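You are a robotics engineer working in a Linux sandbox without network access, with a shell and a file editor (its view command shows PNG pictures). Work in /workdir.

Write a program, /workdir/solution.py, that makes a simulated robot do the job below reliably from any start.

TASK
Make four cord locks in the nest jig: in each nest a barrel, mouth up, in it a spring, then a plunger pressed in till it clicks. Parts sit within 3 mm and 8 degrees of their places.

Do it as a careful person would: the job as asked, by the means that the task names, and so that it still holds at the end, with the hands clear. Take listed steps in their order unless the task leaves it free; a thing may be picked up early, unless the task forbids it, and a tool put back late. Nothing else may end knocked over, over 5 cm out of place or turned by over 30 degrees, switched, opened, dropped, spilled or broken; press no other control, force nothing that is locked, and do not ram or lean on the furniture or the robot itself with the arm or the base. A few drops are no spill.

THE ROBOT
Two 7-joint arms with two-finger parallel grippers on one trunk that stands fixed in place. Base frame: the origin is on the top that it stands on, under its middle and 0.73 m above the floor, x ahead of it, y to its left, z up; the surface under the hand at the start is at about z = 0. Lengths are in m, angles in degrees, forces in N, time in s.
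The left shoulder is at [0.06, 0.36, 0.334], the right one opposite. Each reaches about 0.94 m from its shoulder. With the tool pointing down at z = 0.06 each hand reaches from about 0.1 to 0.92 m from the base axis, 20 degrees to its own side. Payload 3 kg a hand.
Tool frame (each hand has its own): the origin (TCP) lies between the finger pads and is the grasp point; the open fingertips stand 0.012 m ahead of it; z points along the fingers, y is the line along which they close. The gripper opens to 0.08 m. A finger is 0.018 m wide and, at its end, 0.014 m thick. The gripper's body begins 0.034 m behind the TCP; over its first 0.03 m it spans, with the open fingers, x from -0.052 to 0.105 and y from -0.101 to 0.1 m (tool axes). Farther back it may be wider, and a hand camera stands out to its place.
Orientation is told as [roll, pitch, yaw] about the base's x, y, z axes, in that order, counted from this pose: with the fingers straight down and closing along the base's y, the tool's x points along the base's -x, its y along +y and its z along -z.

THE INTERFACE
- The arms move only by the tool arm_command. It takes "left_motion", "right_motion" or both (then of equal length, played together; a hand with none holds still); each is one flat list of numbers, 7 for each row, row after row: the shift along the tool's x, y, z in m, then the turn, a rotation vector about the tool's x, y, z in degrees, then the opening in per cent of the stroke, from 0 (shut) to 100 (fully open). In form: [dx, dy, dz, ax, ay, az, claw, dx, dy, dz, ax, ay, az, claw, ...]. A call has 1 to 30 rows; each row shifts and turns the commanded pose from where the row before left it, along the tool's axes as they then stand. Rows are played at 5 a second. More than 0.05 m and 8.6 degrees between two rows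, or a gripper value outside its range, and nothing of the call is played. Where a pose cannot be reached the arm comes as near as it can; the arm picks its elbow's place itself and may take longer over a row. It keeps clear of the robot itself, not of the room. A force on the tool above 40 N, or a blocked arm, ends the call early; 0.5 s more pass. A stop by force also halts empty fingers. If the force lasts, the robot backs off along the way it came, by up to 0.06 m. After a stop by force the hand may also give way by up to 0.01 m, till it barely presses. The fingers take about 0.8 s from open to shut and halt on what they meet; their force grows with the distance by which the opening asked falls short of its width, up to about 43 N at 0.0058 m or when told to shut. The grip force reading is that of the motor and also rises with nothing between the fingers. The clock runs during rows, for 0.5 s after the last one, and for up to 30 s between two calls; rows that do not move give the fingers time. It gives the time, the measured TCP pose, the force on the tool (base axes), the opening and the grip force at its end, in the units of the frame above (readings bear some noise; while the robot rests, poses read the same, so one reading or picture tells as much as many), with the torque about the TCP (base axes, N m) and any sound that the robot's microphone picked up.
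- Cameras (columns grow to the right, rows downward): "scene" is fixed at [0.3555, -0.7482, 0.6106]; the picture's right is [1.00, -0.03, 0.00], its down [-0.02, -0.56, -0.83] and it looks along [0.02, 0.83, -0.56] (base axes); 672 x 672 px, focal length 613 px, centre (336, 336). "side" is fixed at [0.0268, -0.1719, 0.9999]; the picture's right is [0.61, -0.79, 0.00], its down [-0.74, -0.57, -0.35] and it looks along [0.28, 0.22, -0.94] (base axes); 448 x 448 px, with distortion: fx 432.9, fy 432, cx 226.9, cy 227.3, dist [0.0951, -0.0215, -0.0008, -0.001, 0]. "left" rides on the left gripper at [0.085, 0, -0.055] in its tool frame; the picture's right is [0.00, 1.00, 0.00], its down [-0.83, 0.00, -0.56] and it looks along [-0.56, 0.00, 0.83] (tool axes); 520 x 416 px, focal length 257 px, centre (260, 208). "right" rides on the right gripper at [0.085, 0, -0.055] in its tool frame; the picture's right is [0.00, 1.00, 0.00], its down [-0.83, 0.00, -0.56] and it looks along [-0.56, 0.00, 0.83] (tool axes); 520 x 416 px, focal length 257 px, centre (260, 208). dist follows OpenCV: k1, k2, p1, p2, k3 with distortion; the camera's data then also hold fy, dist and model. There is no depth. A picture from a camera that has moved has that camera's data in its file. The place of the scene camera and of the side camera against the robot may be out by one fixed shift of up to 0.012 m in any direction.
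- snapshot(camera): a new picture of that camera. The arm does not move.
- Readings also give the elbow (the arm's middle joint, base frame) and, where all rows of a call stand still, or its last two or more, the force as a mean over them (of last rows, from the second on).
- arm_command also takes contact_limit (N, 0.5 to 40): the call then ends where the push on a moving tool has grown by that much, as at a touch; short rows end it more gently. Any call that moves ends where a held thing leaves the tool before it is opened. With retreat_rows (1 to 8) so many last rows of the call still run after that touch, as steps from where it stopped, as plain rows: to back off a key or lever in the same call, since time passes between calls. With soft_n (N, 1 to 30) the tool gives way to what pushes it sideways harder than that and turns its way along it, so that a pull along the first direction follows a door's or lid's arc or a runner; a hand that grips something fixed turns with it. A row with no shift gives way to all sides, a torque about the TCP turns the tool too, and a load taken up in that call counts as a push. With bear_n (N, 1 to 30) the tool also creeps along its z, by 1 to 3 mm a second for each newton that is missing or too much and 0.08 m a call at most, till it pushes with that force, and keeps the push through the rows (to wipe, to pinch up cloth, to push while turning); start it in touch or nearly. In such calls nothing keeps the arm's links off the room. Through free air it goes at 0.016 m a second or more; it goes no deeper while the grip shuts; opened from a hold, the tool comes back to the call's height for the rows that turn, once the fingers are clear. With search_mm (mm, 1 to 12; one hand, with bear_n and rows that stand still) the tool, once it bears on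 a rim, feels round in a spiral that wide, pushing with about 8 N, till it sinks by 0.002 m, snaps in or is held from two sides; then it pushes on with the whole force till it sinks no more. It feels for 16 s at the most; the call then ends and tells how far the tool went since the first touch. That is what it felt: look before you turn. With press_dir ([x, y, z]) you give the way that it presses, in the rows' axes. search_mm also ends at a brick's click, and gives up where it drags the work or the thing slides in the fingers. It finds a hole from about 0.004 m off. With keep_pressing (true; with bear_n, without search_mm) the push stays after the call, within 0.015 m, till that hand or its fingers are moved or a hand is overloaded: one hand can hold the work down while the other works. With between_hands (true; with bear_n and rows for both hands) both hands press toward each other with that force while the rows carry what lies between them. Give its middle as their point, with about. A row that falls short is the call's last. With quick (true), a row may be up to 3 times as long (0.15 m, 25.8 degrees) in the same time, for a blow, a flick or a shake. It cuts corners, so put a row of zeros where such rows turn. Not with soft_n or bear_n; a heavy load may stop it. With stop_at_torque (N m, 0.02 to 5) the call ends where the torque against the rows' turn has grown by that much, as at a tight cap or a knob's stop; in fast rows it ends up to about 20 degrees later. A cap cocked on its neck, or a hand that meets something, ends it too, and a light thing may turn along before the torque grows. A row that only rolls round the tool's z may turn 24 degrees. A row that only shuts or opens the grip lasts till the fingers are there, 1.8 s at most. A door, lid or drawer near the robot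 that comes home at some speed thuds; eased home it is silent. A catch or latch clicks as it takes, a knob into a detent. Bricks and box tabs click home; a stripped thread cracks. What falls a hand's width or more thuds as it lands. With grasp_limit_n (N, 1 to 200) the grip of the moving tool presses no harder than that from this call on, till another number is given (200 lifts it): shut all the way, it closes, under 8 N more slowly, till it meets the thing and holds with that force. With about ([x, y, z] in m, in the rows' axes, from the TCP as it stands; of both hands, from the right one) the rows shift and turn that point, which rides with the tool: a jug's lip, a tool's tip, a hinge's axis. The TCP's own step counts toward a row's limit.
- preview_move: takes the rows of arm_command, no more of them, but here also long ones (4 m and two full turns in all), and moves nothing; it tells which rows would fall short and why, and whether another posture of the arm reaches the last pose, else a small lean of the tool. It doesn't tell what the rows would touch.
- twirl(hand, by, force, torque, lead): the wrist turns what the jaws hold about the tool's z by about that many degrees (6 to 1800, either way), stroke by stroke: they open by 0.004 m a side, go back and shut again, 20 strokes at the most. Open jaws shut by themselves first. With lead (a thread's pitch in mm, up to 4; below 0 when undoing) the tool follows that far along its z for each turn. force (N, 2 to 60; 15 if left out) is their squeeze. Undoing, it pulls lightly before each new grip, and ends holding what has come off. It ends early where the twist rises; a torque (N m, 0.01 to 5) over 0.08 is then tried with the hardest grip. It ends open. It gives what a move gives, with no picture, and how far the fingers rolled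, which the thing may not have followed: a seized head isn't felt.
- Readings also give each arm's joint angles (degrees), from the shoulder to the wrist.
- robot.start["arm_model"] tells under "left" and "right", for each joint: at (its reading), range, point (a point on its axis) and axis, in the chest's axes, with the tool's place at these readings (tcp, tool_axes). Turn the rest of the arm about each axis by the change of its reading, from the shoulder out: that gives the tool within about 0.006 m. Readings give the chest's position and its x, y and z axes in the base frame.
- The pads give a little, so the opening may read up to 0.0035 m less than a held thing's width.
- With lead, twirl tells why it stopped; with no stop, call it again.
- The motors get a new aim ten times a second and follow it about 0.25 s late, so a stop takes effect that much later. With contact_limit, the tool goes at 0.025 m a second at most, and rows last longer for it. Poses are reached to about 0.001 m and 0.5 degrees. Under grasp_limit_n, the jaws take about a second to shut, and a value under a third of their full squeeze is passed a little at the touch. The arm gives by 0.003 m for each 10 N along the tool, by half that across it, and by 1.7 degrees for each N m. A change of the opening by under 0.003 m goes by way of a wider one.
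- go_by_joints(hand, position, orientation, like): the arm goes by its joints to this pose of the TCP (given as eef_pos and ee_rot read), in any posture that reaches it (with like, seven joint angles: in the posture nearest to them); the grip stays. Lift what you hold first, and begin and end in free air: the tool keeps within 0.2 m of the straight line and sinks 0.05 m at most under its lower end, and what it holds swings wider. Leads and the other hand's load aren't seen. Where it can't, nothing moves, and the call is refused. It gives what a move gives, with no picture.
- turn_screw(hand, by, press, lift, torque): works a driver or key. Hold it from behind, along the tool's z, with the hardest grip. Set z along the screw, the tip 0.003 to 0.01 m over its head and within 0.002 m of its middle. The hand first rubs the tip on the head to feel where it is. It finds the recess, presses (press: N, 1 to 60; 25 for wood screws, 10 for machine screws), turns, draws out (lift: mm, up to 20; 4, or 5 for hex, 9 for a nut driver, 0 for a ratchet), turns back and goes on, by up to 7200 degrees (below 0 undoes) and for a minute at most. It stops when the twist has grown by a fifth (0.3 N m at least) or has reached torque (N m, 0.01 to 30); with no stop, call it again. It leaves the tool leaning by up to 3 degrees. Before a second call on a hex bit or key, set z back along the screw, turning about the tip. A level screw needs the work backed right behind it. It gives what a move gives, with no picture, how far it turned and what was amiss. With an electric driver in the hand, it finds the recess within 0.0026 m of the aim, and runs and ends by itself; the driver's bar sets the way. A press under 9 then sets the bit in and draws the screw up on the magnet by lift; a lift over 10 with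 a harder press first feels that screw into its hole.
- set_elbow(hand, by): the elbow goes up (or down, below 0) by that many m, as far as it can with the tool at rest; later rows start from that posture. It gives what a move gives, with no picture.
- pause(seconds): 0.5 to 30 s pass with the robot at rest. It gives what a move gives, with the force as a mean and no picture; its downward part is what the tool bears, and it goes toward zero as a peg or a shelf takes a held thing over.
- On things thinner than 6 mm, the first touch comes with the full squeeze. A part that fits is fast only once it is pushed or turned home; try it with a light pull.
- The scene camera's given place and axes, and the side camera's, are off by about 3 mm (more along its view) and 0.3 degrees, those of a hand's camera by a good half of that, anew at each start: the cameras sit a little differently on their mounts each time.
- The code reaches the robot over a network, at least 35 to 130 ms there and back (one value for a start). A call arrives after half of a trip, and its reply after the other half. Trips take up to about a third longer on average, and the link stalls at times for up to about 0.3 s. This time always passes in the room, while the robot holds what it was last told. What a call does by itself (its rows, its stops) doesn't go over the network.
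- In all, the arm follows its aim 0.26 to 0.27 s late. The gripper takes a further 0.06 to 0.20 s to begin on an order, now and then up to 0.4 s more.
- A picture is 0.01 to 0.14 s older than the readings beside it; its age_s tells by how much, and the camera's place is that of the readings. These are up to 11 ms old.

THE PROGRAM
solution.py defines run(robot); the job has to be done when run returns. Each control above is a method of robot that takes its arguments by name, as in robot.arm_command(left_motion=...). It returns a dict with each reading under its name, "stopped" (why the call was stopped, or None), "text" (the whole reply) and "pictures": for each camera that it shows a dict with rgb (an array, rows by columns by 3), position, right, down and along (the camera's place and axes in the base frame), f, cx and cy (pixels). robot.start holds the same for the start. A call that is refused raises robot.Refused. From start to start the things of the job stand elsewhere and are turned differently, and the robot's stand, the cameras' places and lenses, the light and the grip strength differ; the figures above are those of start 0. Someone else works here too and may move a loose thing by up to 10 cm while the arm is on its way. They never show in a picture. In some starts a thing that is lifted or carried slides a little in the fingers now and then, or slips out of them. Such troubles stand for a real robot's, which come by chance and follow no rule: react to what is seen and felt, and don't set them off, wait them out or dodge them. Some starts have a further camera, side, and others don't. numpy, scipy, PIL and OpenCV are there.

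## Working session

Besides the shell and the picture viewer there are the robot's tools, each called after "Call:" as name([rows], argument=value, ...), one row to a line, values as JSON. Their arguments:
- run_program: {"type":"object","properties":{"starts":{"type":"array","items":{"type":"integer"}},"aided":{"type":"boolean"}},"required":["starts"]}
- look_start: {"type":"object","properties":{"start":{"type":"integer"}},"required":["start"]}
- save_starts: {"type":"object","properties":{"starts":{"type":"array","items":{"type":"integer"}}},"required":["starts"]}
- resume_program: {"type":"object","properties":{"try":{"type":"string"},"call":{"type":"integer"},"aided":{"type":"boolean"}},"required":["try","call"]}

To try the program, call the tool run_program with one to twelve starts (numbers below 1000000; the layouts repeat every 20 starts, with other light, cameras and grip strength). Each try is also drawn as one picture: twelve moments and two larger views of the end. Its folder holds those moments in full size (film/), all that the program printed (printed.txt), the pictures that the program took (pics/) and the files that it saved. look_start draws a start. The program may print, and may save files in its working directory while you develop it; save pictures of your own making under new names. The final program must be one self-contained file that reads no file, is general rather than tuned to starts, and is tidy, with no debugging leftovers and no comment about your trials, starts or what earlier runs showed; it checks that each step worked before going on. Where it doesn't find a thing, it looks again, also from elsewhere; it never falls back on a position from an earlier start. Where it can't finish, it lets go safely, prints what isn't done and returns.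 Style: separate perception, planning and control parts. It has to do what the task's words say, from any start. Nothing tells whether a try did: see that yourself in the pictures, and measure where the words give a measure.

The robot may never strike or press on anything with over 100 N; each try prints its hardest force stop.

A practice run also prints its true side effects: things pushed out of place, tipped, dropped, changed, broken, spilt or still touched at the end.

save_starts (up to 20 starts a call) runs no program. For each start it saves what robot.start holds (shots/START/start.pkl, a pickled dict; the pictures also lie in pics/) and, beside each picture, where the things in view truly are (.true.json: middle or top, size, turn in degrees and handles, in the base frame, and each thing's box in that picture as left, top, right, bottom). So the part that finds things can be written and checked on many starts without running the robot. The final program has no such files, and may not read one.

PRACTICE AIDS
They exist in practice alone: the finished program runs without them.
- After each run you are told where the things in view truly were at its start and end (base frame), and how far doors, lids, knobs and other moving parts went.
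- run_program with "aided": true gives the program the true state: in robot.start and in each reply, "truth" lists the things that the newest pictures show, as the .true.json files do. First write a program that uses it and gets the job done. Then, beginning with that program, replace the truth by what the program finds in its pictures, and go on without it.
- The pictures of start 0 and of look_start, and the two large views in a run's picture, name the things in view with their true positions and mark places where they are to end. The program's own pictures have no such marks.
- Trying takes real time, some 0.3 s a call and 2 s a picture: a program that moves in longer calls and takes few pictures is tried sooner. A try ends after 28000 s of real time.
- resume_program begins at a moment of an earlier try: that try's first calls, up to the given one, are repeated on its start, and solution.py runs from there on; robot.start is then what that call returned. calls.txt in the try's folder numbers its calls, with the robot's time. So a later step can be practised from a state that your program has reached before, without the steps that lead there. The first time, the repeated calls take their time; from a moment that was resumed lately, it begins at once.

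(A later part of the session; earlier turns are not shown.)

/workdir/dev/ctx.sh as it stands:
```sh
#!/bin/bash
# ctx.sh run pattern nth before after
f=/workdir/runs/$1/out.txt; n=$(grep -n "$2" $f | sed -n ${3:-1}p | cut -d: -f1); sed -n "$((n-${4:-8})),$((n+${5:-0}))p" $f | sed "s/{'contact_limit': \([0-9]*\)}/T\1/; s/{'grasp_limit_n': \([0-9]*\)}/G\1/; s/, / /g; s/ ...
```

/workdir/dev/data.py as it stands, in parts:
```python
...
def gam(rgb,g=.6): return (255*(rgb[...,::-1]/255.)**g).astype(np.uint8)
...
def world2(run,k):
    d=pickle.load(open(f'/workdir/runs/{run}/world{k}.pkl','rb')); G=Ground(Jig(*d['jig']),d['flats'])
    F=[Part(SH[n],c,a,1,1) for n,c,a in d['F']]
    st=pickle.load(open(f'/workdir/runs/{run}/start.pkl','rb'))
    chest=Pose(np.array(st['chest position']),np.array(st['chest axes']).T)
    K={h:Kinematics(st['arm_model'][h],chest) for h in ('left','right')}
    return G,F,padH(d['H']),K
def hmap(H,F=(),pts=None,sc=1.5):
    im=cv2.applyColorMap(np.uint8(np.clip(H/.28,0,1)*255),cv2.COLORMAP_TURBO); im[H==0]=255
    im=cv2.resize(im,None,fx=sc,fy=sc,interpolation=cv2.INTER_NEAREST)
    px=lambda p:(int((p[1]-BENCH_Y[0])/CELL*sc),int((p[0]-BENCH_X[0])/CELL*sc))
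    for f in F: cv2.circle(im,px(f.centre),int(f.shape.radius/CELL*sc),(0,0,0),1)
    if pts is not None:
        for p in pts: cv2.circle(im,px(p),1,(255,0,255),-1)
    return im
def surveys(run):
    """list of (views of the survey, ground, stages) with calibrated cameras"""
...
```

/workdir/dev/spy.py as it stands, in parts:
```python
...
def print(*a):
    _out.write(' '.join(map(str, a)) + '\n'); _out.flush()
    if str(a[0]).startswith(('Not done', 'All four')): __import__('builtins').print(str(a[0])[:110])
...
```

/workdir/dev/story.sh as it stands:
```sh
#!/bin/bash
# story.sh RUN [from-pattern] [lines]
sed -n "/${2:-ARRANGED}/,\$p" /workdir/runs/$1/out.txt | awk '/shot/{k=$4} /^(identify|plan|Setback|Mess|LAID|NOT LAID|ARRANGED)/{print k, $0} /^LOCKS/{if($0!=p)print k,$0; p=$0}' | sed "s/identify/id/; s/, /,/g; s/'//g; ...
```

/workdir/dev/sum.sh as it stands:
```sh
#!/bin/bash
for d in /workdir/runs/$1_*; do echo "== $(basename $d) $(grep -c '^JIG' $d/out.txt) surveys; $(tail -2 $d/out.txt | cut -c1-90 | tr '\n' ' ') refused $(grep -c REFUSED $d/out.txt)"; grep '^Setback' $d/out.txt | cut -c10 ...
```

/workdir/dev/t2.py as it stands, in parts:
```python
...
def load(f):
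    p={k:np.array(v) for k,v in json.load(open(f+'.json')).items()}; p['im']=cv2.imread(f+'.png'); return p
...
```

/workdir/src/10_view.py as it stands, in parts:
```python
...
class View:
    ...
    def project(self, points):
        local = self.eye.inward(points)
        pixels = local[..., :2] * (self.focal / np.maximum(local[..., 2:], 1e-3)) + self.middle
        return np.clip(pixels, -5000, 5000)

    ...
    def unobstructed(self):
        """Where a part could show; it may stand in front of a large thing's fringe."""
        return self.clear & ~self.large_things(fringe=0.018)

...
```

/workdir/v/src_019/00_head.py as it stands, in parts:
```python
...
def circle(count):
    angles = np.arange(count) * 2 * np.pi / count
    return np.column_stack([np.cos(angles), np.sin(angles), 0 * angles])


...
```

Call:
run_program(starts=[212,213,214,215,216,217,218,219,223,225,237,238], aided=true)

```text
start 212: the program ran to its end; ended at 515 s after 355 calls; force stops 1, the hardest at 40 N; side effects: none; picture: runs/021_start212/film.png
truly, at the start (base frame, m): big ball barrel middle [0.207, -0.01, 0.012], turned -142.0 degrees; short steel spring middle [0.367, -0.095, 0.003], turned -60.0 degrees; big ball barrel middle [0.244, 0.15, 0.016], turned 173.0 degrees; short steel spring middle [0.115, -0.166, 0.003], turned -97.0 degrees; big ball barrel middle [0.428, -0.036, 0.012], turned -17.0 degrees; short steel spring middle [0.41, 0.059, 0.003], turned 50.0 degrees; big ball barrel middle [0.316, 0.319, 0.012], turned -166.0 degrees; short steel spring middle [0.432, 0.002, 0.003], turned -171.0 degrees; big plunger middle [0.225, -0.095, 0.01], turned -176.0 degrees; big plunger middle [0.376, -0.044, 0.01], turned 39.0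 degrees; big plunger middle [0.061, -0.211, 0.01], turned 94.0 degrees; big plunger middle [0.491, -0.24, 0.01], turned -92.0 degrees; set of cord locks leaflet middle [0.576, 0.036, 0.133], turned -86.0 degrees; short steel spring coils middle [0.367, -0.095, 0.01], slid to 0.0 (shut 0.0, open 0.007); short steel spring coils middle [0.432, 0.002, 0.01], slid to 0.0 (shut 0.0, open 0.007); spacer sleeve middle [0.375, -0.34, 0.038], turned 90.0 degrees
truly, at the end (base frame, m): big ball barrel middle [0.305, -0.067, 0.02], turned -159.0 degrees; big ball barrel middle [0.305, 0.068, 0.02], turned -91.0 degrees; big ball barrel middle [0.305, -0.022, 0.02], turned 28.0 degrees; short steel spring middle [0.304, 0.068, 0.014], turned 16.0 degrees; big ball barrel middle [0.305, 0.023, 0.02], turned -167.0 degrees; short steel spring middle [0.305, 0.022, 0.014], turned 141.0 degrees; big plunger middle [0.305, -0.022, 0.033], turned -161.0 degrees; big plunger middle [0.305, -0.067, 0.033], turned 10.0 degrees; big plunger middle [0.305, 0.068, 0.033], turned 109.0 degrees; big plunger middle [0.305, 0.023, 0.033], turned 58.0 degrees; palm press leaflet middle [0.554, -0.54, 0.133], turned -90.0 degrees; spacer sleeve middle [0.375, -0.4, 0.038], turned 90.0 degrees; spacer sleeve middle [0.375, -0.34, 0.038], turned 90.0 degrees; steel ram middle [0.38, -0.755, 0.057], turned 90.0 degrees; black thumb nut middle [0.315, -0.395, 0.008], turned 90.0 degrees; funnel and spout holder middle [0.335, 0.69, 0.009], turned -90.0 degrees
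truly, parts that move: short steel spring coils slides from 0 (shut) to 7 (open) mm: 0 at the start, 0 to 1 on the way, 0.3 at the end
All four cord locks are made.

start 213: the program ran to its end; ended at 517 s after 354 calls; force stops 0; side effects: none; picture: runs/021_start213/film.png
truly, at the start (base frame, m): big ball barrel middle [0.234, 0.299, 0.012], turned -120.0 degrees; big ball barrel middle [0.217, 0.115, 0.012], turned -93.0 degrees; big ball barrel middle [0.177, 0.267, 0.012], turned -22.0 degrees; short steel spring middle [0.437, -0.07, 0.003], turned 69.0 degrees; big ball barrel middle [0.217, -0.003, 0.012], turned 167.0 degrees; big plunger middle [0.327, -0.327, 0.01], turned 32.0 degrees; big plunger middle [0.172, 0.027, 0.01], turned 121.0 degrees; big plunger middle [0.387, -0.28, 0.01], turned -161.0 degrees; big plunger middle [0.391, 0.076, 0.01], turned 3.0 degrees; set of cord locks leaflet middle [0.579, 0.062, 0.133], turned -88.0 degrees; short steel spring coils middle [0.375, -0.032, 0.01], slid to 0.0 (shut 0.0, open 0.007); spring and plunger holder middle [0.33, -0.195, 0.006], turned -90.0 degrees; spacer sleeve middle [0.375, -0.34, 0.038], turned 90.0 degrees; red barrel tray middle [0.315, 0.195, 0.006], turned -90.0 degrees; spacer sleeve middle [0.375, -0.4, 0.038], turned 90.0 degrees; palm press leaflet middle [0.554, -0.54, 0.133], turned -90.0 degrees
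truly, at the end (base frame, m): big ball barrel middle [0.306, 0.023, 0.02], turned -90.0 degrees; short steel spring middle [0.304, 0.067, 0.014], turned 84.0 degrees; big ball barrel middle [0.305, -0.023, 0.02], turned -92.0 degrees; big ball barrel middle [0.304, 0.068, 0.02], turned 84.0 degrees; big ball barrel middle [0.305, -0.068, 0.02], turned 149.0 degrees; short steel spring middle [0.305, 0.023, 0.014], turned -180.0 degrees; big plunger middle [0.306, 0.023, 0.033], turned -13.0 degrees; big plunger middle [0.305, -0.023, 0.033], turned 165.0 degrees; big plunger middle [0.304, 0.068, 0.033], turned -27.0 degrees; big plunger middle [0.305, -0.068, 0.033], turned -28.0 degrees; palm press leaflet middle [0.554, -0.54, 0.133], turned -90.0 degrees; spacer sleeve middle [0.375, -0.4, 0.038], turned 90.0 degrees; spacer sleeve middle [0.375, -0.34, 0.038], turned 90.0 degrees; steel ram middle [0.38, -0.755, 0.057], turned 90.0 degrees; black thumb nut middle [0.315, -0.395, 0.008], turned 90.0 degrees; funnel and spout holder middle [0.335, 0.69, 0.009], turned -90.0 degrees
truly, parts that move: short steel spring coils slides from 0 (shut) to 7 (open) mm: 0 at the start, 0 to 0.5 on the way, 0.3 at the end
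All four cord locks are made.

start 214: the program ran to its end; ended at 673 s after 415 calls; force stops 0; side effects: none; picture: runs/021_start214/film.png
truly, at the start (base frame, m): big ball barrel middle [0.37, 0.024, 0.012], turned 57.0 degrees; short steel spring middle [0.146, -0.242, 0.003], turned 157.0 degrees; big ball barrel middle [0.279, 0.134, 0.016], turned -56.0 degrees; big ball barrel middle [0.194, -0.122, 0.012], turned 18.0 degrees; big ball barrel middle [0.342, -0.073, 0.012], turned 140.0 degrees; big plunger middle [0.275, -0.343, 0.01], turned -64.0 degrees; big plunger middle [0.365, -0.152, 0.01], turned -64.0 degrees; big plunger middle [0.06, -0.072, 0.01], turned -10.0 degrees; big plunger middle [0.416, -0.231, 0.01], turned -166.0 degrees; set of cord locks leaflet middle [0.517, -0.1, 0.133], turned -86.0 degrees; spacer sleeve middle [0.325, -0.39, 0.038], turned 90.0 degrees; spacer sleeve middle [0.325, -0.45, 0.038], turned 90.0 degrees; palm press leaflet middle [0.504, -0.59, 0.133], turned -90.0 degrees; spring and plunger holder middle [0.28, -0.245, 0.006], turned -90.0 degrees; red barrel tray middle [0.272, 0.172, 0.006], turned -120.0 degrees; black thumb nut middle [0.265, -0.445, 0.008], turned 90.0 degrees
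truly, at the end (base frame, m): big ball barrel middle [0.254, -0.027, 0.02], turned 120.0 degrees; short steel spring middle [0.255, -0.028, 0.014], turned 57.0 degrees; big ball barrel middle [0.254, 0.018, 0.02], turned -41.0 degrees; big ball barrel middle [0.255, -0.073, 0.02], turned 63.0 degrees; big ball barrel middle [0.254, -0.118, 0.02], turned 172.0 degrees; short steel spring middle [0.254, 0.018, 0.014], turned -42.0 degrees; big plunger middle [0.254, -0.027, 0.033], turned -79.0 degrees; big plunger middle [0.255, -0.073, 0.033], turned -138.0 degrees; big plunger middle [0.254, 0.018, 0.033], turned 66.0 degrees; big plunger middle [0.254, -0.118, 0.033], turned 90.0 degrees; palm press leaflet middle [0.504, -0.59, 0.133], turned -90.0 degrees; spacer sleeve middle [0.325, -0.45, 0.038], turned 90.0 degrees; spacer sleeve middle [0.325, -0.39, 0.038], turned 90.0 degrees; black thumb nut middle [0.265, -0.445, 0.008], turned 90.0 degrees; brass nest die middle [0.205, -0.455, 0.01], turned 90.0 degrees; steel ram middle [0.33, -0.805, 0.057], turned 90.0 degrees
truly, parts that move: short steel spring coils slides from 0 (shut) to 7 (open) mm: 0 at the start, 0 to 0.5 on the way, 0.3 at the end
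All four cord locks are made.

start 215: the program ran to its end; ended at 860 s after 556 calls; force stops 0; side effects: none; picture: runs/021_start215/film.png
truly, at the start (base frame, m): big ball barrel middle [0.419, 0.253, 0.012], turned 26.0 degrees; short steel spring middle [0.4, 0.072, 0.003], turned -111.0 degrees; big ball barrel middle [0.16, -0.162, 0.012], turned 137.0 degrees; short steel spring middle [0.231, 0.033, 0.003], turned 83.0 degrees; big ball barrel middle [0.164, 0.257, 0.012], turned -42.0 degrees; short steel spring middle [0.187, -0.094, 0.003], turned 154.0 degrees; big ball barrel middle [0.373, 0.005, 0.012], turned 40.0 degrees; short steel spring middle [0.358, -0.266, 0.003], turned 89.0 degrees; big plunger middle [0.383, -0.067, 0.01], turned -28.0 degrees; big plunger middle [0.197, -0.239, 0.01], turned 133.0 degrees; big plunger middle [0.288, -0.281, 0.01], turned -107.0 degrees; big plunger middle [0.137, -0.026, 0.01], turned 155.0 degrees; set of cord locks leaflet middle [0.557, -0.031, 0.133], turned -86.0 degrees; spacer sleeve middle [0.375, -0.34, 0.038], turned 90.0 degrees; short steel spring coils middle [0.358, -0.266, 0.01], slid to 0.0 (shut 0.0, open 0.007); spacer sleeve middle [0.375, -0.4, 0.038], turned 90.0 degrees
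truly, at the end (base frame, m): big ball barrel middle [0.304, -0.023, 0.02], turned -49.0 degrees; big ball barrel middle [0.304, 0.022, 0.02], turned 149.0 degrees; short steel spring middle [0.304, 0.021, 0.014], turned 53.0 degrees; big ball barrel middle [0.305, 0.068, 0.02], turned -78.0 degrees; big ball barrel middle [0.305, -0.067, 0.02], turned 39.0 degrees; big plunger middle [0.305, -0.067, 0.033], turned 17.0 degrees; big plunger middle [0.304, -0.023, 0.033], turned 103.0 degrees; big plunger middle [0.304, 0.022, 0.033], turned -107.0 degrees; big plunger middle [0.305, 0.068, 0.033], turned 125.0 degrees; palm press leaflet middle [0.554, -0.54, 0.133], turned -90.0 degrees; spacer sleeve middle [0.375, -0.4, 0.038], turned 90.0 degrees; spacer sleeve middle [0.375, -0.34, 0.038], turned 90.0 degrees; steel ram middle [0.38, -0.755, 0.057], turned 90.0 degrees; black thumb nut middle [0.315, -0.395, 0.008], turned 90.0 degrees; funnel and spout holder middle [0.335, 0.69, 0.009], turned -90.0 degrees; green press bridge middle [0.315, -0.68, 0.012], turned 0.0 degrees
truly, parts that move: short steel spring coils slides from 0 (shut) to 7 (open) mm: 0 at the start, 0 to 0.5 on the way, 0.3 at the end
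All four cord locks are made.

start 216: the program ran to its end; ended at 846 s after 529 calls; force stops 0; side effects: none; picture: runs/021_start216/film.png
truly, at the start (base frame, m): big ball barrel middle [0.383, -0.074, 0.012], turned -133.0 degrees; short steel spring middle [0.191, -0.02, 0.003], turned -18.0 degrees; big ball barrel middle [0.182, -0.207, 0.012], turned -172.0 degrees; short steel spring middle [0.483, -0.336, 0.003], turned -176.0 degrees; big ball barrel middle [0.347, 0.084, 0.016], turned 149.0 degrees; short steel spring middle [0.47, -0.398, 0.003], turned -52.0 degrees; big ball barrel middle [0.249, -0.179, 0.012], turned -48.0 degrees; short steel spring middle [0.382, -0.031, 0.003], turned -82.0 degrees; big plunger middle [0.391, -0.201, 0.01], turned -11.0 degrees; big plunger middle [0.262, -0.058, 0.01], turned -107.0 degrees; big plunger middle [0.395, -0.12, 0.01], turned -69.0 degrees; big plunger middle [0.201, -0.067, 0.01], turned 97.0 degrees; set of cord locks leaflet middle [0.544, -0.1, 0.133], turned -90.0 degrees; spacer sleeve middle [0.375, -0.44, 0.038], turned 90.0 degrees; spacer sleeve middle [0.375, -0.5, 0.038], turned 90.0 degrees; black thumb nut middle [0.315, -0.495, 0.008], turned 90.0 degrees
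truly, at the end (base frame, m): big ball barrel middle [0.305, -0.167, 0.02], turned 114.0 degrees; big ball barrel middle [0.304, -0.077, 0.02], turned -172.0 degrees; short steel spring middle [0.305, -0.034, 0.014], turned -104.0 degrees; big ball barrel middle [0.305, -0.033, 0.02], turned 67.0 degrees; short steel spring middle [0.305, -0.167, 0.014], turned -100.0 degrees; big ball barrel middle [0.305, -0.123, 0.02], turned -3.0 degrees; big plunger middle [0.305, -0.033, 0.033], turned -165.0 degrees; big plunger middle [0.305, -0.123, 0.033], turned -151.0 degrees; big plunger middle [0.305, -0.167, 0.033], turned -167.0 degrees; big plunger middle [0.304, -0.077, 0.033], turned 112.0 degrees; spacer sleeve middle [0.375, -0.5, 0.038], turned 90.0 degrees; palm press leaflet middle [0.554, -0.64, 0.133], turned -90.0 degrees; spacer sleeve middle [0.375, -0.44, 0.038], turned 90.0 degrees; yellow inlet funnel middle [0.335, 0.66, 0.031], turned 90.0 degrees; black thumb nut middle [0.315, -0.495, 0.008], turned 90.0 degrees; funnel and spout holder middle [0.335, 0.59, 0.009], turned -90.0 degrees
truly, parts that move: short steel spring coils slides from 0 (shut) to 7 (open) mm: 0 at the start, 0 to 0.5 on the way, 0.3 at the end
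All four cord locks are made.

start 217: the program ran to its end; ended at 1336 s after 776 calls; force stops 0; side effects: none; picture: runs/021_start217/film.png
truly, at the start (base frame, m): big ball barrel middle [0.353, 0.224, 0.012], turned 160.0 degrees; short steel spring middle [0.15, -0.177, 0.003], turned -136.0 degrees; big ball barrel middle [0.074, -0.068, 0.012], turned 19.0 degrees; short steel spring middle [0.335, -0.426, 0.003], turned -27.0 degrees; big ball barrel middle [0.141, -0.101, 0.012], turned 46.0 degrees; short steel spring middle [0.352, -0.212, 0.003], turned 4.0 degrees; big ball barrel middle [0.205, -0.114, 0.012], turned 38.0 degrees; short steel spring middle [0.407, -0.147, 0.003], turned 172.0 degrees; big plunger middle [0.24, 0.013, 0.01], turned -47.0 degrees; big plunger middle [0.492, -0.323, 0.01], turned -125.0 degrees; big plunger middle [0.309, -0.031, 0.019], turned -60.0 degrees; big plunger middle [0.383, -0.393, 0.01], turned 108.0 degrees; set of cord locks leaflet middle [0.557, -0.067, 0.133], turned -97.0 degrees; spacer sleeve middle [0.375, -0.5, 0.038], turned 90.0 degrees; palm press leaflet middle [0.554, -0.64, 0.133], turned -90.0 degrees; spacer sleeve middle [0.375, -0.44, 0.038], turned 90.0 degrees
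truly, at the end (base frame, m): big ball barrel middle [0.305, -0.123, 0.02], turned 26.0 degrees; big ball barrel middle [0.001, -0.104, 0.012], turned 18.0 degrees; big ball barrel middle [0.305, -0.078, 0.02], turned 105.0 degrees; short steel spring middle [0.352, -0.212, 0.003], turned 4.0 degrees; big ball barrel middle [0.306, -0.167, 0.02], turned 37.0 degrees; big plunger middle [0.306, -0.167, 0.033], turned -46.0 degrees; big plunger middle [0.305, -0.078, 0.033], turned 45.0 degrees; big plunger middle [0.305, -0.123, 0.033], turned -45.0 degrees; big plunger middle [0.383, -0.393, 0.01], turned 108.0 degrees; spacer sleeve middle [0.375, -0.5, 0.038], turned 90.0 degrees; palm press leaflet middle [0.554, -0.64, 0.133], turned -90.0 degrees; spacer sleeve middle [0.375, -0.44, 0.038], turned 90.0 degrees; yellow inlet funnel middle [0.335, 0.66, 0.031], turned 90.0 degrees; black thumb nut middle [0.315, -0.495, 0.008], turned 90.0 degrees; funnel and spout holder middle [0.335, 0.59, 0.009], turned -90.0 degrees; brass nest die middle [0.255, -0.505, 0.01], turned 90.0 degrees
truly, parts that move: short steel spring coils slides from 0 (shut) to 7 (open) mm: 0 at the start, 0 to 0.5 on the way, 0.3 at the end
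Not done: nest 4 has no barrel.

start 218: the program ran to its end; ended at 619 s after 396 calls; force stops 0; side effects: none; picture: runs/021_start218/film.png
truly, at the start (base frame, m): big ball barrel middle [0.153, -0.018, 0.012], turned -4.0 degrees; short steel spring middle [0.234, -0.009, 0.003], turned 112.0 degrees; big ball barrel middle [0.085, -0.006, 0.012], turned 57.0 degrees; big ball barrel middle [0.399, -0.011, 0.012], turned 124.0 degrees; short steel spring middle [0.441, 0.101, 0.003], turned -102.0 degrees; big ball barrel middle [0.206, -0.062, 0.012], turned -142.0 degrees; big plunger middle [0.223, -0.089, 0.009], turned 167.0 degrees; big plunger middle [0.417, -0.175, 0.01], turned 74.0 degrees; big plunger middle [0.384, -0.069, 0.01], turned -151.0 degrees; big plunger middle [0.204, -0.347, 0.01], turned 141.0 degrees; set of cord locks leaflet middle [0.581, -0.101, 0.133], turned -97.0 degrees; palm press leaflet middle [0.554, -0.59, 0.133], turned -90.0 degrees; spacer sleeve middle [0.375, -0.45, 0.038], turned 90.0 degrees; spacer sleeve middle [0.375, -0.39, 0.038], turned 90.0 degrees; black thumb nut middle [0.315, -0.445, 0.008], turned 90.0 degrees; short steel spring coils middle [0.441, 0.101, 0.01], slid to 0.0 (shut 0.0, open 0.007)
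truly, at the end (base frame, m): big ball barrel middle [0.305, -0.027, 0.02], turned 31.0 degrees; short steel spring middle [0.306, -0.119, 0.014], turned 138.0 degrees; big ball barrel middle [0.305, 0.018, 0.02], turned -45.0 degrees; big ball barrel middle [0.305, -0.118, 0.02], turned 110.0 degrees; short steel spring middle [0.305, 0.017, 0.014], turned -138.0 degrees; big ball barrel middle [0.305, -0.071, 0.02], turned -142.0 degrees; big plunger middle [0.305, -0.027, 0.033], turned 150.0 degrees; big plunger middle [0.305, -0.071, 0.033], turned 119.0 degrees; big plunger middle [0.305, -0.118, 0.033], turned -180.0 degrees; big plunger middle [0.305, 0.018, 0.033], turned 171.0 degrees; palm press leaflet middle [0.554, -0.59, 0.133], turned -90.0 degrees; spacer sleeve middle [0.375, -0.45, 0.038], turned 90.0 degrees; spacer sleeve middle [0.375, -0.39, 0.038], turned 90.0 degrees; black thumb nut middle [0.315, -0.445, 0.008], turned 90.0 degrees; brass nest die middle [0.255, -0.455, 0.01], turned 90.0 degrees; black thumb nut middle [0.27, -0.39, 0.008], turned 90.0 degrees
truly, parts that move: short steel spring coils slides from 0 (shut) to 7 (open) mm: 0 at the start, 0 to 0.5 on the way, 0.3 at the end
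All four cord locks are made.

start 219: the program ran to its end; ended at 513 s after 353 calls; force stops 0; side effects: none; picture: runs/021_start219/film.png
truly, at the start (base frame, m): big ball barrel middle [0.205, -0.027, 0.012], turned -136.0 degrees; big ball barrel middle [0.164, -0.108, 0.012], turned 49.0 degrees; big ball barrel middle [0.155, 0.004, 0.012], turned 5.0 degrees; big ball barrel middle [0.164, 0.105, 0.012], turned -162.0 degrees; big plunger middle [0.084, -0.215, 0.01], turned -73.0 degrees; big plunger middle [0.245, -0.079, 0.01], turned 46.0 degrees; big plunger middle [0.37, -0.085, 0.01], turned 137.0 degrees; big plunger middle [0.321, -0.314, 0.01], turned 35.0 degrees; set of cord locks leaflet middle [0.579, -0.039, 0.133], turned -78.0 degrees; palm press leaflet middle [0.554, -0.54, 0.133], turned -90.0 degrees; spacer sleeve middle [0.375, -0.4, 0.038], turned 90.0 degrees; spacer sleeve middle [0.375, -0.34, 0.038], turned 90.0 degrees; red barrel tray middle [0.315, 0.195, 0.006], turned -90.0 degrees; black thumb nut middle [0.315, -0.395, 0.008], turned 90.0 degrees; short steel spring coils middle [0.339, -0.275, 0.01], slid to 0.0 (shut 0.0, open 0.007); black thumb nut middle [0.27, -0.34, 0.008], turned 90.0 degrees
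truly, at the end (base frame, m): big ball barrel middle [0.305, -0.068, 0.02], turned -152.0 degrees; big ball barrel middle [0.304, 0.023, 0.02], turned 51.0 degrees; short steel spring middle [0.304, 0.069, 0.014], turned -80.0 degrees; big ball barrel middle [0.304, 0.068, 0.02], turned 64.0 degrees; short steel spring middle [0.304, 0.022, 0.014], turned 4.0 degrees; big ball barrel middle [0.304, -0.023, 0.02], turned -117.0 degrees; big plunger middle [0.304, 0.068, 0.033], turned 47.0 degrees; big plunger middle [0.305, -0.068, 0.033], turned 75.0 degrees; big plunger middle [0.304, -0.023, 0.033], turned 93.0 degrees; big plunger middle [0.304, 0.023, 0.033], turned 5.0 degrees; palm press leaflet middle [0.554, -0.54, 0.133], turned -90.0 degrees; spacer sleeve middle [0.375, -0.4, 0.038], turned 90.0 degrees; spacer sleeve middle [0.375, -0.34, 0.038], turned 90.0 degrees; steel ram middle [0.38, -0.755, 0.057], turned 90.0 degrees; black thumb nut middle [0.315, -0.395, 0.008], turned 90.0 degrees; funnel and spout holder middle [0.335, 0.69, 0.009], turned -90.0 degrees
truly, parts that move: short steel spring coils slides from 0 (shut) to 7 (open) mm: 0 at the start, 0 to 0.5 on the way, 0.3 at the end
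All four cord locks are made.

start 223: the program ran to its end; ended at 486 s after 337 calls; force stops 0; side effects: none; picture: runs/021_start223/film.png
truly, at the start (base frame, m): big ball barrel middle [0.186, -0.103, 0.012], turned -74.0 degrees; short steel spring middle [0.297, 0.033, 0.003], turned 138.0 degrees; big ball barrel middle [0.102, 0.129, 0.012], turned -176.0 degrees; big ball barrel middle [0.282, 0.324, 0.012], turned -21.0 degrees; short steel spring middle [0.19, 0.053, 0.003], turned 102.0 degrees; big ball barrel middle [0.32, 0.275, 0.012], turned -85.0 degrees; big plunger middle [0.346, 0.055, 0.01], turned -36.0 degrees; big plunger middle [0.386, 0.002, 0.01], turned 42.0 degrees; big plunger middle [0.346, -0.057, 0.01], turned -127.0 degrees; big plunger middle [0.326, 0.103, 0.01], turned -7.0 degrees; set of cord locks leaflet middle [0.53, -0.043, 0.133], turned -89.0 degrees; spacer sleeve middle [0.325, -0.34, 0.038], turned 90.0 degrees; red barrel tray middle [0.265, 0.195, 0.006], turned -90.0 degrees; palm press leaflet middle [0.504, -0.54, 0.133], turned -90.0 degrees; spacer sleeve middle [0.325, -0.4, 0.038], turned 90.0 degrees; spring and plunger holder middle [0.28, -0.195, 0.006], turned -90.0 degrees
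truly, at the end (base frame, m): big ball barrel middle [0.254, -0.067, 0.02], turned -60.0 degrees; big ball barrel middle [0.255, 0.023, 0.02], turned -135.0 degrees; big ball barrel middle [0.255, -0.022, 0.02], turned 23.0 degrees; big ball barrel middle [0.255, 0.068, 0.02], turned -69.0 degrees; short steel spring middle [0.254, 0.022, 0.014], turned 41.0 degrees; big plunger middle [0.254, -0.067, 0.033], turned -36.0 degrees; big plunger middle [0.255, 0.068, 0.033], turned 102.0 degrees; big plunger middle [0.255, -0.022, 0.033], turned -82.0 degrees; big plunger middle [0.255, 0.023, 0.033], turned 8.0 degrees; palm press leaflet middle [0.504, -0.54, 0.133], turned -90.0 degrees; spacer sleeve middle [0.325, -0.4, 0.038], turned 90.0 degrees; spacer sleeve middle [0.325, -0.34, 0.038], turned 90.0 degrees; steel ram middle [0.33, -0.755, 0.057], turned 90.0 degrees; black thumb nut middle [0.265, -0.395, 0.008], turned 90.0 degrees; green press bridge middle [0.265, -0.68, 0.012], turned 0.0 degrees; ram holder middle [0.33, -0.755, 0.019], turned -90.0 degrees
truly, parts that move: short steel spring coils slides from 0 (shut) to 7 (open) mm: 0 at the start, 0 to 0.5 on the way, 0.3 at the end
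All four cord locks are made.

start 225: the program ran to its end; ended at 886 s after 588 calls; force stops 0; side effects: none; picture: runs/021_start225/film.png
truly, at the start (base frame, m): big ball barrel middle [0.152, -0.024, 0.012], turned 50.0 degrees; big ball barrel middle [0.195, 0.097, 0.012], turned 114.0 degrees; short steel spring middle [0.169, 0.032, 0.003], turned 59.0 degrees; big ball barrel middle [0.34, 0.342, 0.012], turned 49.0 degrees; short steel spring middle [0.397, 0.065, 0.003], turned -176.0 degrees; big ball barrel middle [0.365, 0.025, 0.012], turned -179.0 degrees; big plunger middle [0.376, 0.116, 0.01], turned -1.0 degrees; big plunger middle [0.206, 0.036, 0.01], turned 118.0 degrees; big plunger middle [0.349, 0.068, 0.01], turned 45.0 degrees; big plunger middle [0.229, 0.103, 0.01], turned 97.0 degrees; set of cord locks leaflet middle [0.593, 0.063, 0.133], turned -80.0 degrees; red barrel tray middle [0.315, 0.245, 0.006], turned -90.0 degrees; palm press leaflet middle [0.554, -0.49, 0.133], turned -90.0 degrees; spacer sleeve middle [0.375, -0.29, 0.038], turned 90.0 degrees; spacer sleeve middle [0.375, -0.35, 0.038], turned 90.0 degrees; short steel spring coils middle [0.397, 0.065, 0.01], slid to 0.0 (shut 0.0, open 0.007)
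truly, at the end (base frame, m): big ball barrel middle [0.306, 0.118, 0.02], turned -9.0 degrees; big ball barrel middle [0.306, 0.027, 0.02], turned 54.0 degrees; big ball barrel middle [0.305, 0.072, 0.02], turned -38.0 degrees; big ball barrel middle [0.306, -0.017, 0.02], turned -165.0 degrees; big plunger middle [0.306, -0.017, 0.033], turned 29.0 degrees; big plunger middle [0.305, 0.072, 0.033], turned 164.0 degrees; big plunger middle [0.306, 0.027, 0.033], turned 90.0 degrees; big plunger middle [0.306, 0.118, 0.033], turned -164.0 degrees; palm press leaflet middle [0.554, -0.49, 0.133], turned -90.0 degrees; steel ram middle [0.38, -0.705, 0.057], turned 90.0 degrees; spacer sleeve middle [0.375, -0.35, 0.038], turned 90.0 degrees; green press bridge middle [0.315, -0.63, 0.012], turned 0.0 degrees; ram holder middle [0.38, -0.705, 0.019], turned -90.0 degrees; spacer sleeve middle [0.375, -0.29, 0.038], turned 90.0 degrees; black thumb nut middle [0.315, -0.345, 0.008], turned 90.0 degrees; funnel and spout holder middle [0.335, 0.74, 0.009], turned -90.0 degrees
truly, parts that move: short steel spring coils slides from 0 (shut) to 7 (open) mm: 0 at the start, 0 to 0.5 on the way, 0.3 at the end
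All four cord locks are made.

start 237: the program ran to its end; ended at 889 s after 553 calls; force stops 0; side effects: none; picture: runs/021_start237/film.png
truly, at the start (base frame, m): big ball barrel middle [0.353, 0.224, 0.012], turned 160.0 degrees; big ball barrel middle [0.074, -0.068, 0.012], turned 19.0 degrees; big ball barrel middle [0.141, -0.101, 0.012], turned 46.0 degrees; short steel spring middle [0.352, -0.212, 0.003], turned 4.0 degrees; big ball barrel middle [0.205, -0.114, 0.012], turned 38.0 degrees; big plunger middle [0.24, 0.013, 0.01], turned -47.0 degrees; big plunger middle [0.492, -0.323, 0.01], turned -125.0 degrees; big plunger middle [0.309, -0.031, 0.019], turned -60.0 degrees; big plunger middle [0.383, -0.393, 0.01], turned 108.0 degrees; set of cord locks leaflet middle [0.557, -0.067, 0.133], turned -97.0 degrees; spacer sleeve middle [0.375, -0.5, 0.038], turned 90.0 degrees; spacer sleeve middle [0.375, -0.44, 0.038], turned 90.0 degrees; palm press leaflet middle [0.554, -0.64, 0.133], turned -90.0 degrees; short steel spring coils middle [0.335, -0.426, 0.01], slid to 0.0 (shut 0.0, open 0.007); black thumb nut middle [0.315, -0.495, 0.008], turned 90.0 degrees; black thumb nut middle [0.27, -0.44, 0.008], turned 90.0 degrees
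truly, at the end (base frame, m): big ball barrel middle [0.305, -0.122, 0.02], turned 31.0 degrees; big ball barrel middle [0.306, -0.077, 0.02], turned 62.0 degrees; big ball barrel middle [0.305, -0.032, 0.02], turned 80.0 degrees; big ball barrel middle [0.305, -0.167, 0.02], turned 26.0 degrees; big plunger middle [0.305, -0.167, 0.033], turned -121.0 degrees; big plunger middle [0.306, -0.077, 0.033], turned -60.0 degrees; big plunger middle [0.305, -0.122, 0.033], turned 178.0 degrees; big plunger middle [0.305, -0.032, 0.033], turned 78.0 degrees; spacer sleeve middle [0.375, -0.5, 0.038], turned 90.0 degrees; palm press leaflet middle [0.554, -0.64, 0.133], turned -90.0 degrees; spacer sleeve middle [0.375, -0.44, 0.038], turned 90.0 degrees; black thumb nut middle [0.315, -0.495, 0.008], turned 90.0 degrees; brass nest die middle [0.255, -0.505, 0.01], turned 90.0 degrees; black thumb nut middle [0.27, -0.44, 0.008], turned 90.0 degrees; spring and plunger holder middle [0.33, -0.295, 0.006], turned -90.0 degrees; steel ram middle [0.38, -0.855, 0.057], turned 90.0 degrees
truly, parts that move: short steel spring coils slides from 0 (shut) to 7 (open) mm: 0 at the start, 0 to 0.5 on the way, 0.3 at the end
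All four cord locks are made.

start 238: the program ran to its end; ended at 656 s after 402 calls; force stops 0; side effects: none; picture: runs/021_start238/film.png
truly, at the start (base frame, m): big ball barrel middle [0.153, -0.018, 0.012], turned -4.0 degrees; big ball barrel middle [0.085, -0.006, 0.012], turned 57.0 degrees; big ball barrel middle [0.399, -0.011, 0.012], turned 124.0 degrees; short steel spring middle [0.441, 0.101, 0.003], turned -102.0 degrees; big ball barrel middle [0.206, -0.062, 0.012], turned -142.0 degrees; short steel spring middle [0.433, -0.375, 0.003], turned -14.0 degrees; big plunger middle [0.223, -0.089, 0.009], turned 167.0 degrees; big plunger middle [0.417, -0.175, 0.01], turned 74.0 degrees; big plunger middle [0.384, -0.069, 0.01], turned -151.0 degrees; big plunger middle [0.204, -0.347, 0.01], turned 141.0 degrees; set of cord locks leaflet middle [0.581, -0.101, 0.133], turned -97.0 degrees; palm press leaflet middle [0.554, -0.59, 0.133], turned -90.0 degrees; spacer sleeve middle [0.375, -0.45, 0.038], turned 90.0 degrees; spacer sleeve middle [0.375, -0.39, 0.038], turned 90.0 degrees; short steel spring coils middle [0.433, -0.375, 0.01], slid to 0.0 (shut 0.0, open 0.007); short steel spring coils middle [0.441, 0.101, 0.01], slid to 0.0 (shut 0.0, open 0.007)
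truly, at the end (base frame, m): big ball barrel middle [0.305, -0.027, 0.02], turned 33.0 degrees; big ball barrel middle [0.306, 0.017, 0.02], turned 104.0 degrees; short steel spring middle [0.305, 0.017, 0.014], turned -127.0 degrees; big ball barrel middle [0.306, -0.117, 0.02], turned 108.0 degrees; big ball barrel middle [0.305, -0.073, 0.02], turned -157.0 degrees; big plunger middle [0.305, -0.027, 0.033], turned 166.0 degrees; big plunger middle [0.305, -0.073, 0.033], turned 119.0 degrees; big plunger middle [0.306, -0.117, 0.033], turned 180.0 degrees; big plunger middle [0.306, 0.017, 0.033], turned 156.0 degrees; palm press leaflet middle [0.554, -0.59, 0.133], turned -90.0 degrees; spacer sleeve middle [0.375, -0.45, 0.038], turned 90.0 degrees; spacer sleeve middle [0.375, -0.39, 0.038], turned 90.0 degrees; black thumb nut middle [0.315, -0.445, 0.008], turned 90.0 degrees; brass nest die middle [0.255, -0.455, 0.01], turned 90.0 degrees; black thumb nut middle [0.27, -0.39, 0.008], turned 90.0 degrees; steel ram middle [0.38, -0.805, 0.057], turned 90.0 degrees
truly, parts that move: short steel spring coils slides from 0 (shut) to 7 (open) mm: 0 at the start, 0 to 0.5 on the way, 0.3 at the end
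All four cord locks are made.
```

```bash
cd /workdir; dev/sum.sh 021; dev/story.sh 021_start217 JIG 24; dev/ctx.sh 021_start212 "ended early" 1 10 5 200
```

```text
== 021_start212 1 surveys; All four cord locks are made. real 678 cpu 94 MB 305  refused 0
== 021_start213 1 surveys; All four cord locks are made. real 676 cpu 85 MB 306  refused 0
== 021_start214 1 surveys; All four cord locks are made. real 811 cpu 112 MB 306  refused 1
== 021_start215 4 surveys; All four cord locks are made. real 1017 cpu 146 MB 391  refused 0
  1 the fingers did not close on the barrel.
  1 the barrel slipped out of the fingers.
== 021_start216 2 surveys; All four cord locks are made. real 1020 cpu 135 MB 306  refused 0
  1 the spring has slid in the fingers.
  1 the plunger has slid in the fingers.
  1 the plunger slipped out of the fingers.
== 021_start217 9 surveys; Not done: nest 4 has no barrel. real 1415 cpu 205 MB 390  refused 0
  1 the fingers did not close on the barrel.
  4 a barrel is missing.
== 021_start218 1 surveys; All four cord locks are made. real 741 cpu 94 MB 308  refused 1
== 021_start219 1 surveys; All four cord locks are made. real 644 cpu 77 MB 307  refused 0
== 021_start223 1 surveys; All four cord locks are made. real 613 cpu 84 MB 307  refused 0
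== 021_start225 3 surveys; All four cord locks are made. real 1056 cpu 138 MB 310  refused 1
  1 the plunger slipped out of the fingers.
  1 the plunger has slid in the fingers.
  1 a plunger is missing.
== 021_start237 2 surveys; All four cord locks are made. real 1039 cpu 141 MB 307  refused 1
  1 the barrel is not where it was seen.
  3 the plunger has slid in the fingers.
== 021_start238 1 surveys; All four cord locks are made. real 789 cpu 98 MB 305  refused 0
  1 the spring has slid in the fingers.
 LOCKS [0,0,0,0]
27 id 2 plunger [.309,-.031,.018] [.263,.281,.923] tilt 23 q 1.60
29 id 4 plunger [.309,-.031,.018] [.293,.319,.902] tilt 26 q 1.44
29 plan (left,lean,0,.0,put,[.0,26.0,30.0],[.456,.292,.0],None,2.2)
32 id 2 barrel [.205,-.114,.011] [.0,.0,1.0] tilt 0 q 2.28
32 plan (left,lean,0,.0,put,[.0,.0,-165.0],[.305,-.168,.008],0,3.9)
36 LOCKS [1,0,0,0]
38 id 2 barrel [.353,.222,.011] [.0,.0,1.0] tilt 0 q 2.20
38 plan (left,lean,0,.0,put,[.0,.0,105.0],[.305,-.123,.008],1,3.6)
42 LOCKS [1,1,0,0]
44 id 2 barrel [.141,-.101,.011] [.0,.0,1.0] tilt 0 q 2.56
44 plan (left,lean,15,.0,put,[.0,15.0,45.0],[.305,-.078,.008],2,3.9)
48 LOCKS [1,1,1,0]
50 id 2 barrel [.074,-.068,.011] [.0,.0,1.0] tilt 0 q 2.01
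50 plan (right,lean,38,-.003,put,[.0,38.0,45.0],[.305,-.033,.008],3,5.0)
51  the fingers did not close on the barrel.
79 id 2 spring [.407,-.147,.007] [.0,.0,1.0] tilt 0 q 0.71
79 plan (right,lean,15,.0,put,[.0,15.0,45.0],[.306,-.168,.011],0,3.9)
83 LOCKS [2,1,1,0]
85 id 2 spring [.335,-.426,.007] [.0,.0,1.0] tilt 0 q 0.91
85 plan (right,lean,28,-.005,put,[-.0,28.0,45.0],[.305,-.123,.011],1,6.5)
89 LOCKS [2,2,1,0]
91 id 2 spring [.150,-.177,.007] [.0,.0,1.0] tilt 0 q 0.71
91 plan (left,lean,-15,.0,put,[.0,-15.0,-150.0],[.305,-.078,.011],2,4.3)sed: invalid option -- '1'
Usage: sed [OPTION]... {script-only-if-no-other-script} [input-file]...

  -n, --quiet, --silent
                 suppress automatic printing of pattern space
      --debug
                 annotate program execution
  -e script, --expression=script
                 add the script to the commands to be executed
  -f script-file, --file=script-file
                 add the contents of script-file to the commands to be executed
  --follow-symlinks
                 follow symlinks when processing in place
  -i[SUFFIX], --in-place[=SUFFIX]
                 edit files in place (makes backup if SUFFIX supplied)
  -l N, --line-length=N
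                 specify the desired line-wrap length for the 'l' command
  --posix
                 disable all GNU extensions.
  -E, -r, --regexp-extended
                 use extended regular expressions in the script
                 (for portability use POSIX -E).
  -s, --separate
                 consider files as separate rather than as a single,
                 continuous long stream.
      --sandbox
                 operate in sandbox mode (disable e/r/w commands).
  -u, --unbuffered
                 load minimal amounts of data from the input files and flush
                 the output buffers more often
  -z, --null-data
                 separate lines by NUL characters
      --help     display this help and exit
      --version  output version information and exit

If no -e, --expression, -f, or --file option is given, then the first
non-option argument is taken as the sed script to interpret.  All
remaining arguments are names of input files; if no input files are
specified, then the standard input is read.

GNU sed home page: <https://www.gnu.org/software/sed/>.
General help using GNU software: <https://www.gnu.org/gethelp/>.
```

```bash
cd /workdir && grep -n "stopped" runs/021_start212/out.txt | grep -v "as much as" | cut -c1-420; dev/ctx.sh 021_start212 "40 N" 1 8 6 220; echo; dev/ctx.sh 021_start217 "did not close" 1 12 0 200; grep -h REFUSED runs/021*/out.txt | cut -c1-330
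```

```text
337:   . 218 t328 l 1 x [0. 0. 0.] {'grasp_limit_n': 9} -> [432.1, 3.2, 20.1] [0.1, -0.2, 0.1] F [0.0, 0.1, 2.7] w 8.6 ['stops so far: 1, the hardest at 40 N', 'stopped in row 1 (left hand): the force on the tool passed its limit at 40 N (the readings are from after the stop); the commanded pose is now the mea']
 . 212 t319 l J [ 1 0 -1 0 0 0 0] -> [394.3 16.3 100.2] [9.9 3.8 -79.2] F [0.9 0.4 -0.3] w 18.1 
 . 213 t321 l J [0 0 0 0 0 0 1] -> [432.5 4.4 91.8] [0.1 -0.2 0.1] F [0.2 0.5 0.3] w 18.1 
 . 214 shot 70 left
relocate 1 [ 0.3 -0.2 0. ] 0.92
relocate 3 [ 0.1 -0.1 0. ] 0.87
 . 215 t325 l 8 x [-0.1 -0.1 72. ] T5 -> [431.4 4.5 20.0] [0.1 -0.2 0.1] F [-0.4 0.3 -0.2] w 18.1 
 . 216 t326 l 1 x [-0.5 -0.2 0.8] -> [432.9 4.7 18.7] [0.1 -0.1 0.1] F [-0.3 -1.2 -0.1] w 18.1 
 . 217 t326 l 1 x [ 0.7 -0.3 -0.2] -> [432.0 3.4 18.9] [0.1 -0.2 0.1] F [0.9 -0.1 -0.2] w 18.1 
 . 218 t328 l 1 x [0. 0. 0.] G9 -> [432.1 3.2 20.1] [0.1 -0.2 0.1] F [0.0 0.1 2.7] w 8.6 ['stops so far: 1 the hardest at 40 N' 'stopped in row 1 (left hand): the force on the tool passed its limit at 40 N (the readings 
HELD spring [0.00012 0.0 0.01311] [-0.0035 0.0017 -1.0]
 . 219 t330 l 7 x [ -0.1 0.6 -72.5] -> [431.7 3.6 92.5] [0.1 -0.2 0.1] F [-0.5 0.2 0.2] w 8.6 ['stops so far: 1 the hardest at 40 N']
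 . 220 t331 l J [-1 0 1 0 0 0 0] -> [304.3 24.3 92.4] [0.0 -0.1 -45.3] F [0.0 1.0 0.2] w 8.6 ['stops so far: 1 the hardest at 40 N']
 . 221 shot 71 left
 count 1 [0.305 0.024] load
 . 222 t333 l 3 x [-0.1 -0. 33.9] -> [304.4 25.5 57.5] [0.0 0.0 -45.1] F [0.9 0.8 0.2] w 8.6 ['stops so far: 1 the hardest at 40 N']

identify 2 barrel [0.074 -0.0682 0.0115] [0.0 0.0 1.0] tilt 0 q 2.01
plan ('right' 'lean' 38 -0.003 'put' [0.0 38.0 45.0] [0.305 -0.033 0.008] 3 5.0)
 . 161 t282 r 1 x [0. 0. 0.] -> [62.8 -68.4 221.8] [0.2 20.1 -0.1] F [-0.4 -0.9 0.6] w 32.7 
 . 162 t283 r J [0 0 0 0 0 0 0] -> [87.3 -59.5 219.9] [-1.2 30.6 1.1] F [0.1 -1.5 -0.3] w 32.7 
 . 163 t285 r J [-1 0 1 0 0 0 0] -> [120.3 -67.8 92.6] [-0.1 38.1 0.0] F [-0.8 0.3 0.4] w 32.7 
 . 164 shot 51 right
relocate 1 [ 0.2 -0.2 0. ] 1.67
relocate 3 [ 0.1 -0.1 0. ] 1.67
 . 165 t289 r 9 x [-10.6 -0.1 82.6] T5 -> [78.0 -68.4 21.0] [-0.1 38.0 0.0] F [0.0 0.3 -0.3] w 32.7 
 . 166 t290 r 1 x [ 0.2 -0. 1.6] -> [77.1 -68.5 19.7] [-0.1 38.0 0.0] F [-0.4 -0.6 -0.4] w 32.7 
 . 167 t292 r 1 x [0. 0. 0.] G20 -> [77.1 -68.5 19.7] [-0.1 38.0 0.0] F [0.4 0.0 0.3] w 0.0 
 . 168 t293 r 1 x [0. 0. 0.] -> [77.1 -68.5 19.7] [-0.1 38.0 0.0] F [-0.2 -0.1 0.6] w 32.9 
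Setback: the fingers did not close on the barrel.
   . go_by_joints REFUSED it found no way there; nothing moved {'position': [0.365, 0.378, 0.092], 'orientation': [0.0, -31.451, 165.0], 'like': [-1.339, 5.982, 1.442, 152.107, -9.861, 52.909, -186.745]}
   . go_by_joints REFUSED it found no way there; nothing moved {'position': [0.178, -0.131, 0.092], 'orientation': [0.0, 50.64, 45.0], 'like': [56.104, 12.585, 0.443, 147.624, 9.422, 70.098, 4.227]}
   . go_by_joints REFUSED it found no way there; nothing moved {'position': [0.317, 0.385, 0.092], 'orientation': [0.0, 49.358, 45.0], 'like': [-19.16, 9.854, 0.823, 151.763, 21.756, 66.118, 9.032]}
   . go_by_joints REFUSED it found no way there; nothing moved {'position': [0.307, -0.165, 0.092], 'orientation': [0.0, -15.0, -135.0], 'like': [38.393, -0.602, 0.372, 161.532, -2.861, 34.023, -183.624]}
```

```bash
cd /workdir/dev && cat > t91.py <<'E'
from data import *
run='021_start217'
SV=surveys(run); print([len(s[0]) for s in SV])
V,G,st,S=SV[1]; c=np.array([.001,-.104,.0115])
ims=[]
for i,v in enumerate(V):
    p=v.project(c)
    if 0<p[0]<520 and 0<p[1]<416:
        im=gam(v.picture['rgb']).copy(); cv2.circle(im,tuple(p.astype(int).tolist()),16,(0,255,0) if v.unobstructed[int(p[1]),int(p[0])] else (0,0,255),1); cv2.putText(im,str(i),(5,20),0,.7,(0,255,255),2); ims.append(cv2.resize(im,None,fx=.75,fy=.75))
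W=pickle.load(open(f'/workdir/runs/{run}/world2.pkl','rb'))
h=hmap(W['H'],pts=None); print(h.shape,len(ims))
ims=ims[:8]+[np.zeros_like(ims[0])]*(8-len(ims))
top=np.vstack([np.hstack(ims[:4]),np.hstack(ims[4:])])
cv2.imwrite('../v/a.png',np.vstack([top,cv2.copyMakeBorder(h,0,0,0,top.shape[1]-h.shape[1],0)]))
E
python3 t91.py; cat t67.py
```

```text
[26, 26, 26, 26, 42, 26, 42, 26, 42]
(600, 1050, 3) 7
from data import *
rng=np.random.default_rng(int(sys.argv[1])); N=int(sys.argv[2])
def chain(pl,f):
    out=[]
    for i in range(5):
        for a in pl.arms: del a.trail[1:]
        r=pl.transfer(f,3)
        if not r: return False,out
        a,T=r; out.append('%s l%d>%d w%d c%.1f'%(a.side[0],T.grip.lean,round(T.put.pose.roll_pitch_yaw()[1]),T.grip.width*1e3,T.cost))
        if T.goal.nest is not None: return True,out
        g=T.held.carried_by(T.put.pose); pl.scene.loose.remove(f)
        ax=UP if g.tilt<20 else -UP if g.tilt>160 else unit(g.axis*[1,1,0])
        f=Part(g.shape,np.r_[g.centre[:2],g.shape.height/2 if abs(ax[2]) else g.shape.radius],ax); pl.scene.loose.append(f); out.append(str(f.centre[:2].round(2)))
    return False,out
for n in range(N):
    run=(R15+W13)[rng.integers(len(R15+W13))]; pl=planner(run); F=pl.scene.loose; sp=pl.space(0.0)
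    shape=[BARREL,BARREL,SPRING,PLUNGER][n%4]; k=ASSEMBLY.index(shape)
    own=[g for g in F if g.shape is shape]; g0=own[rng.integers(len(own))]
    pl.scene.loose=[g for g in F if g is not g0 and (g.shape is THUMB_NUT or ASSEMBLY.index(g.shape)>=k)]; pl.scene.stages=[k]*4
    for _ in range(100):
        c=g0.centre*[1,1,0]+direction(90,rng.uniform(0,360))*rng.uniform(.06,.1)+[0,0,.02]
        f=Part(shape,c,UP)
        lo,hi=pl.scene.ground.resting_heights(f); f=replace(f,centre=np.r_[c[:2],hi])
        if hi-lo<.001 and hi<shape.height/2+.001 and sp.gaps((c-[0,0,.015])[None])[0]>.018 and all(apart(c,p.centre)>.03 for p in pl.scene.parts()): break
    else: continue
    pl.scene.loose.append(f); t=time.time(); ok,out=chain(pl,f)
    print('ok ' if ok else 'BAD',run,shape.name[0],f.centre.round(3),'gap %.3f'%sp.gaps((c+[0,0,.02])[None])[0],' '.join(out),'%.0fs'%(time.time()-t),flush=True)
```

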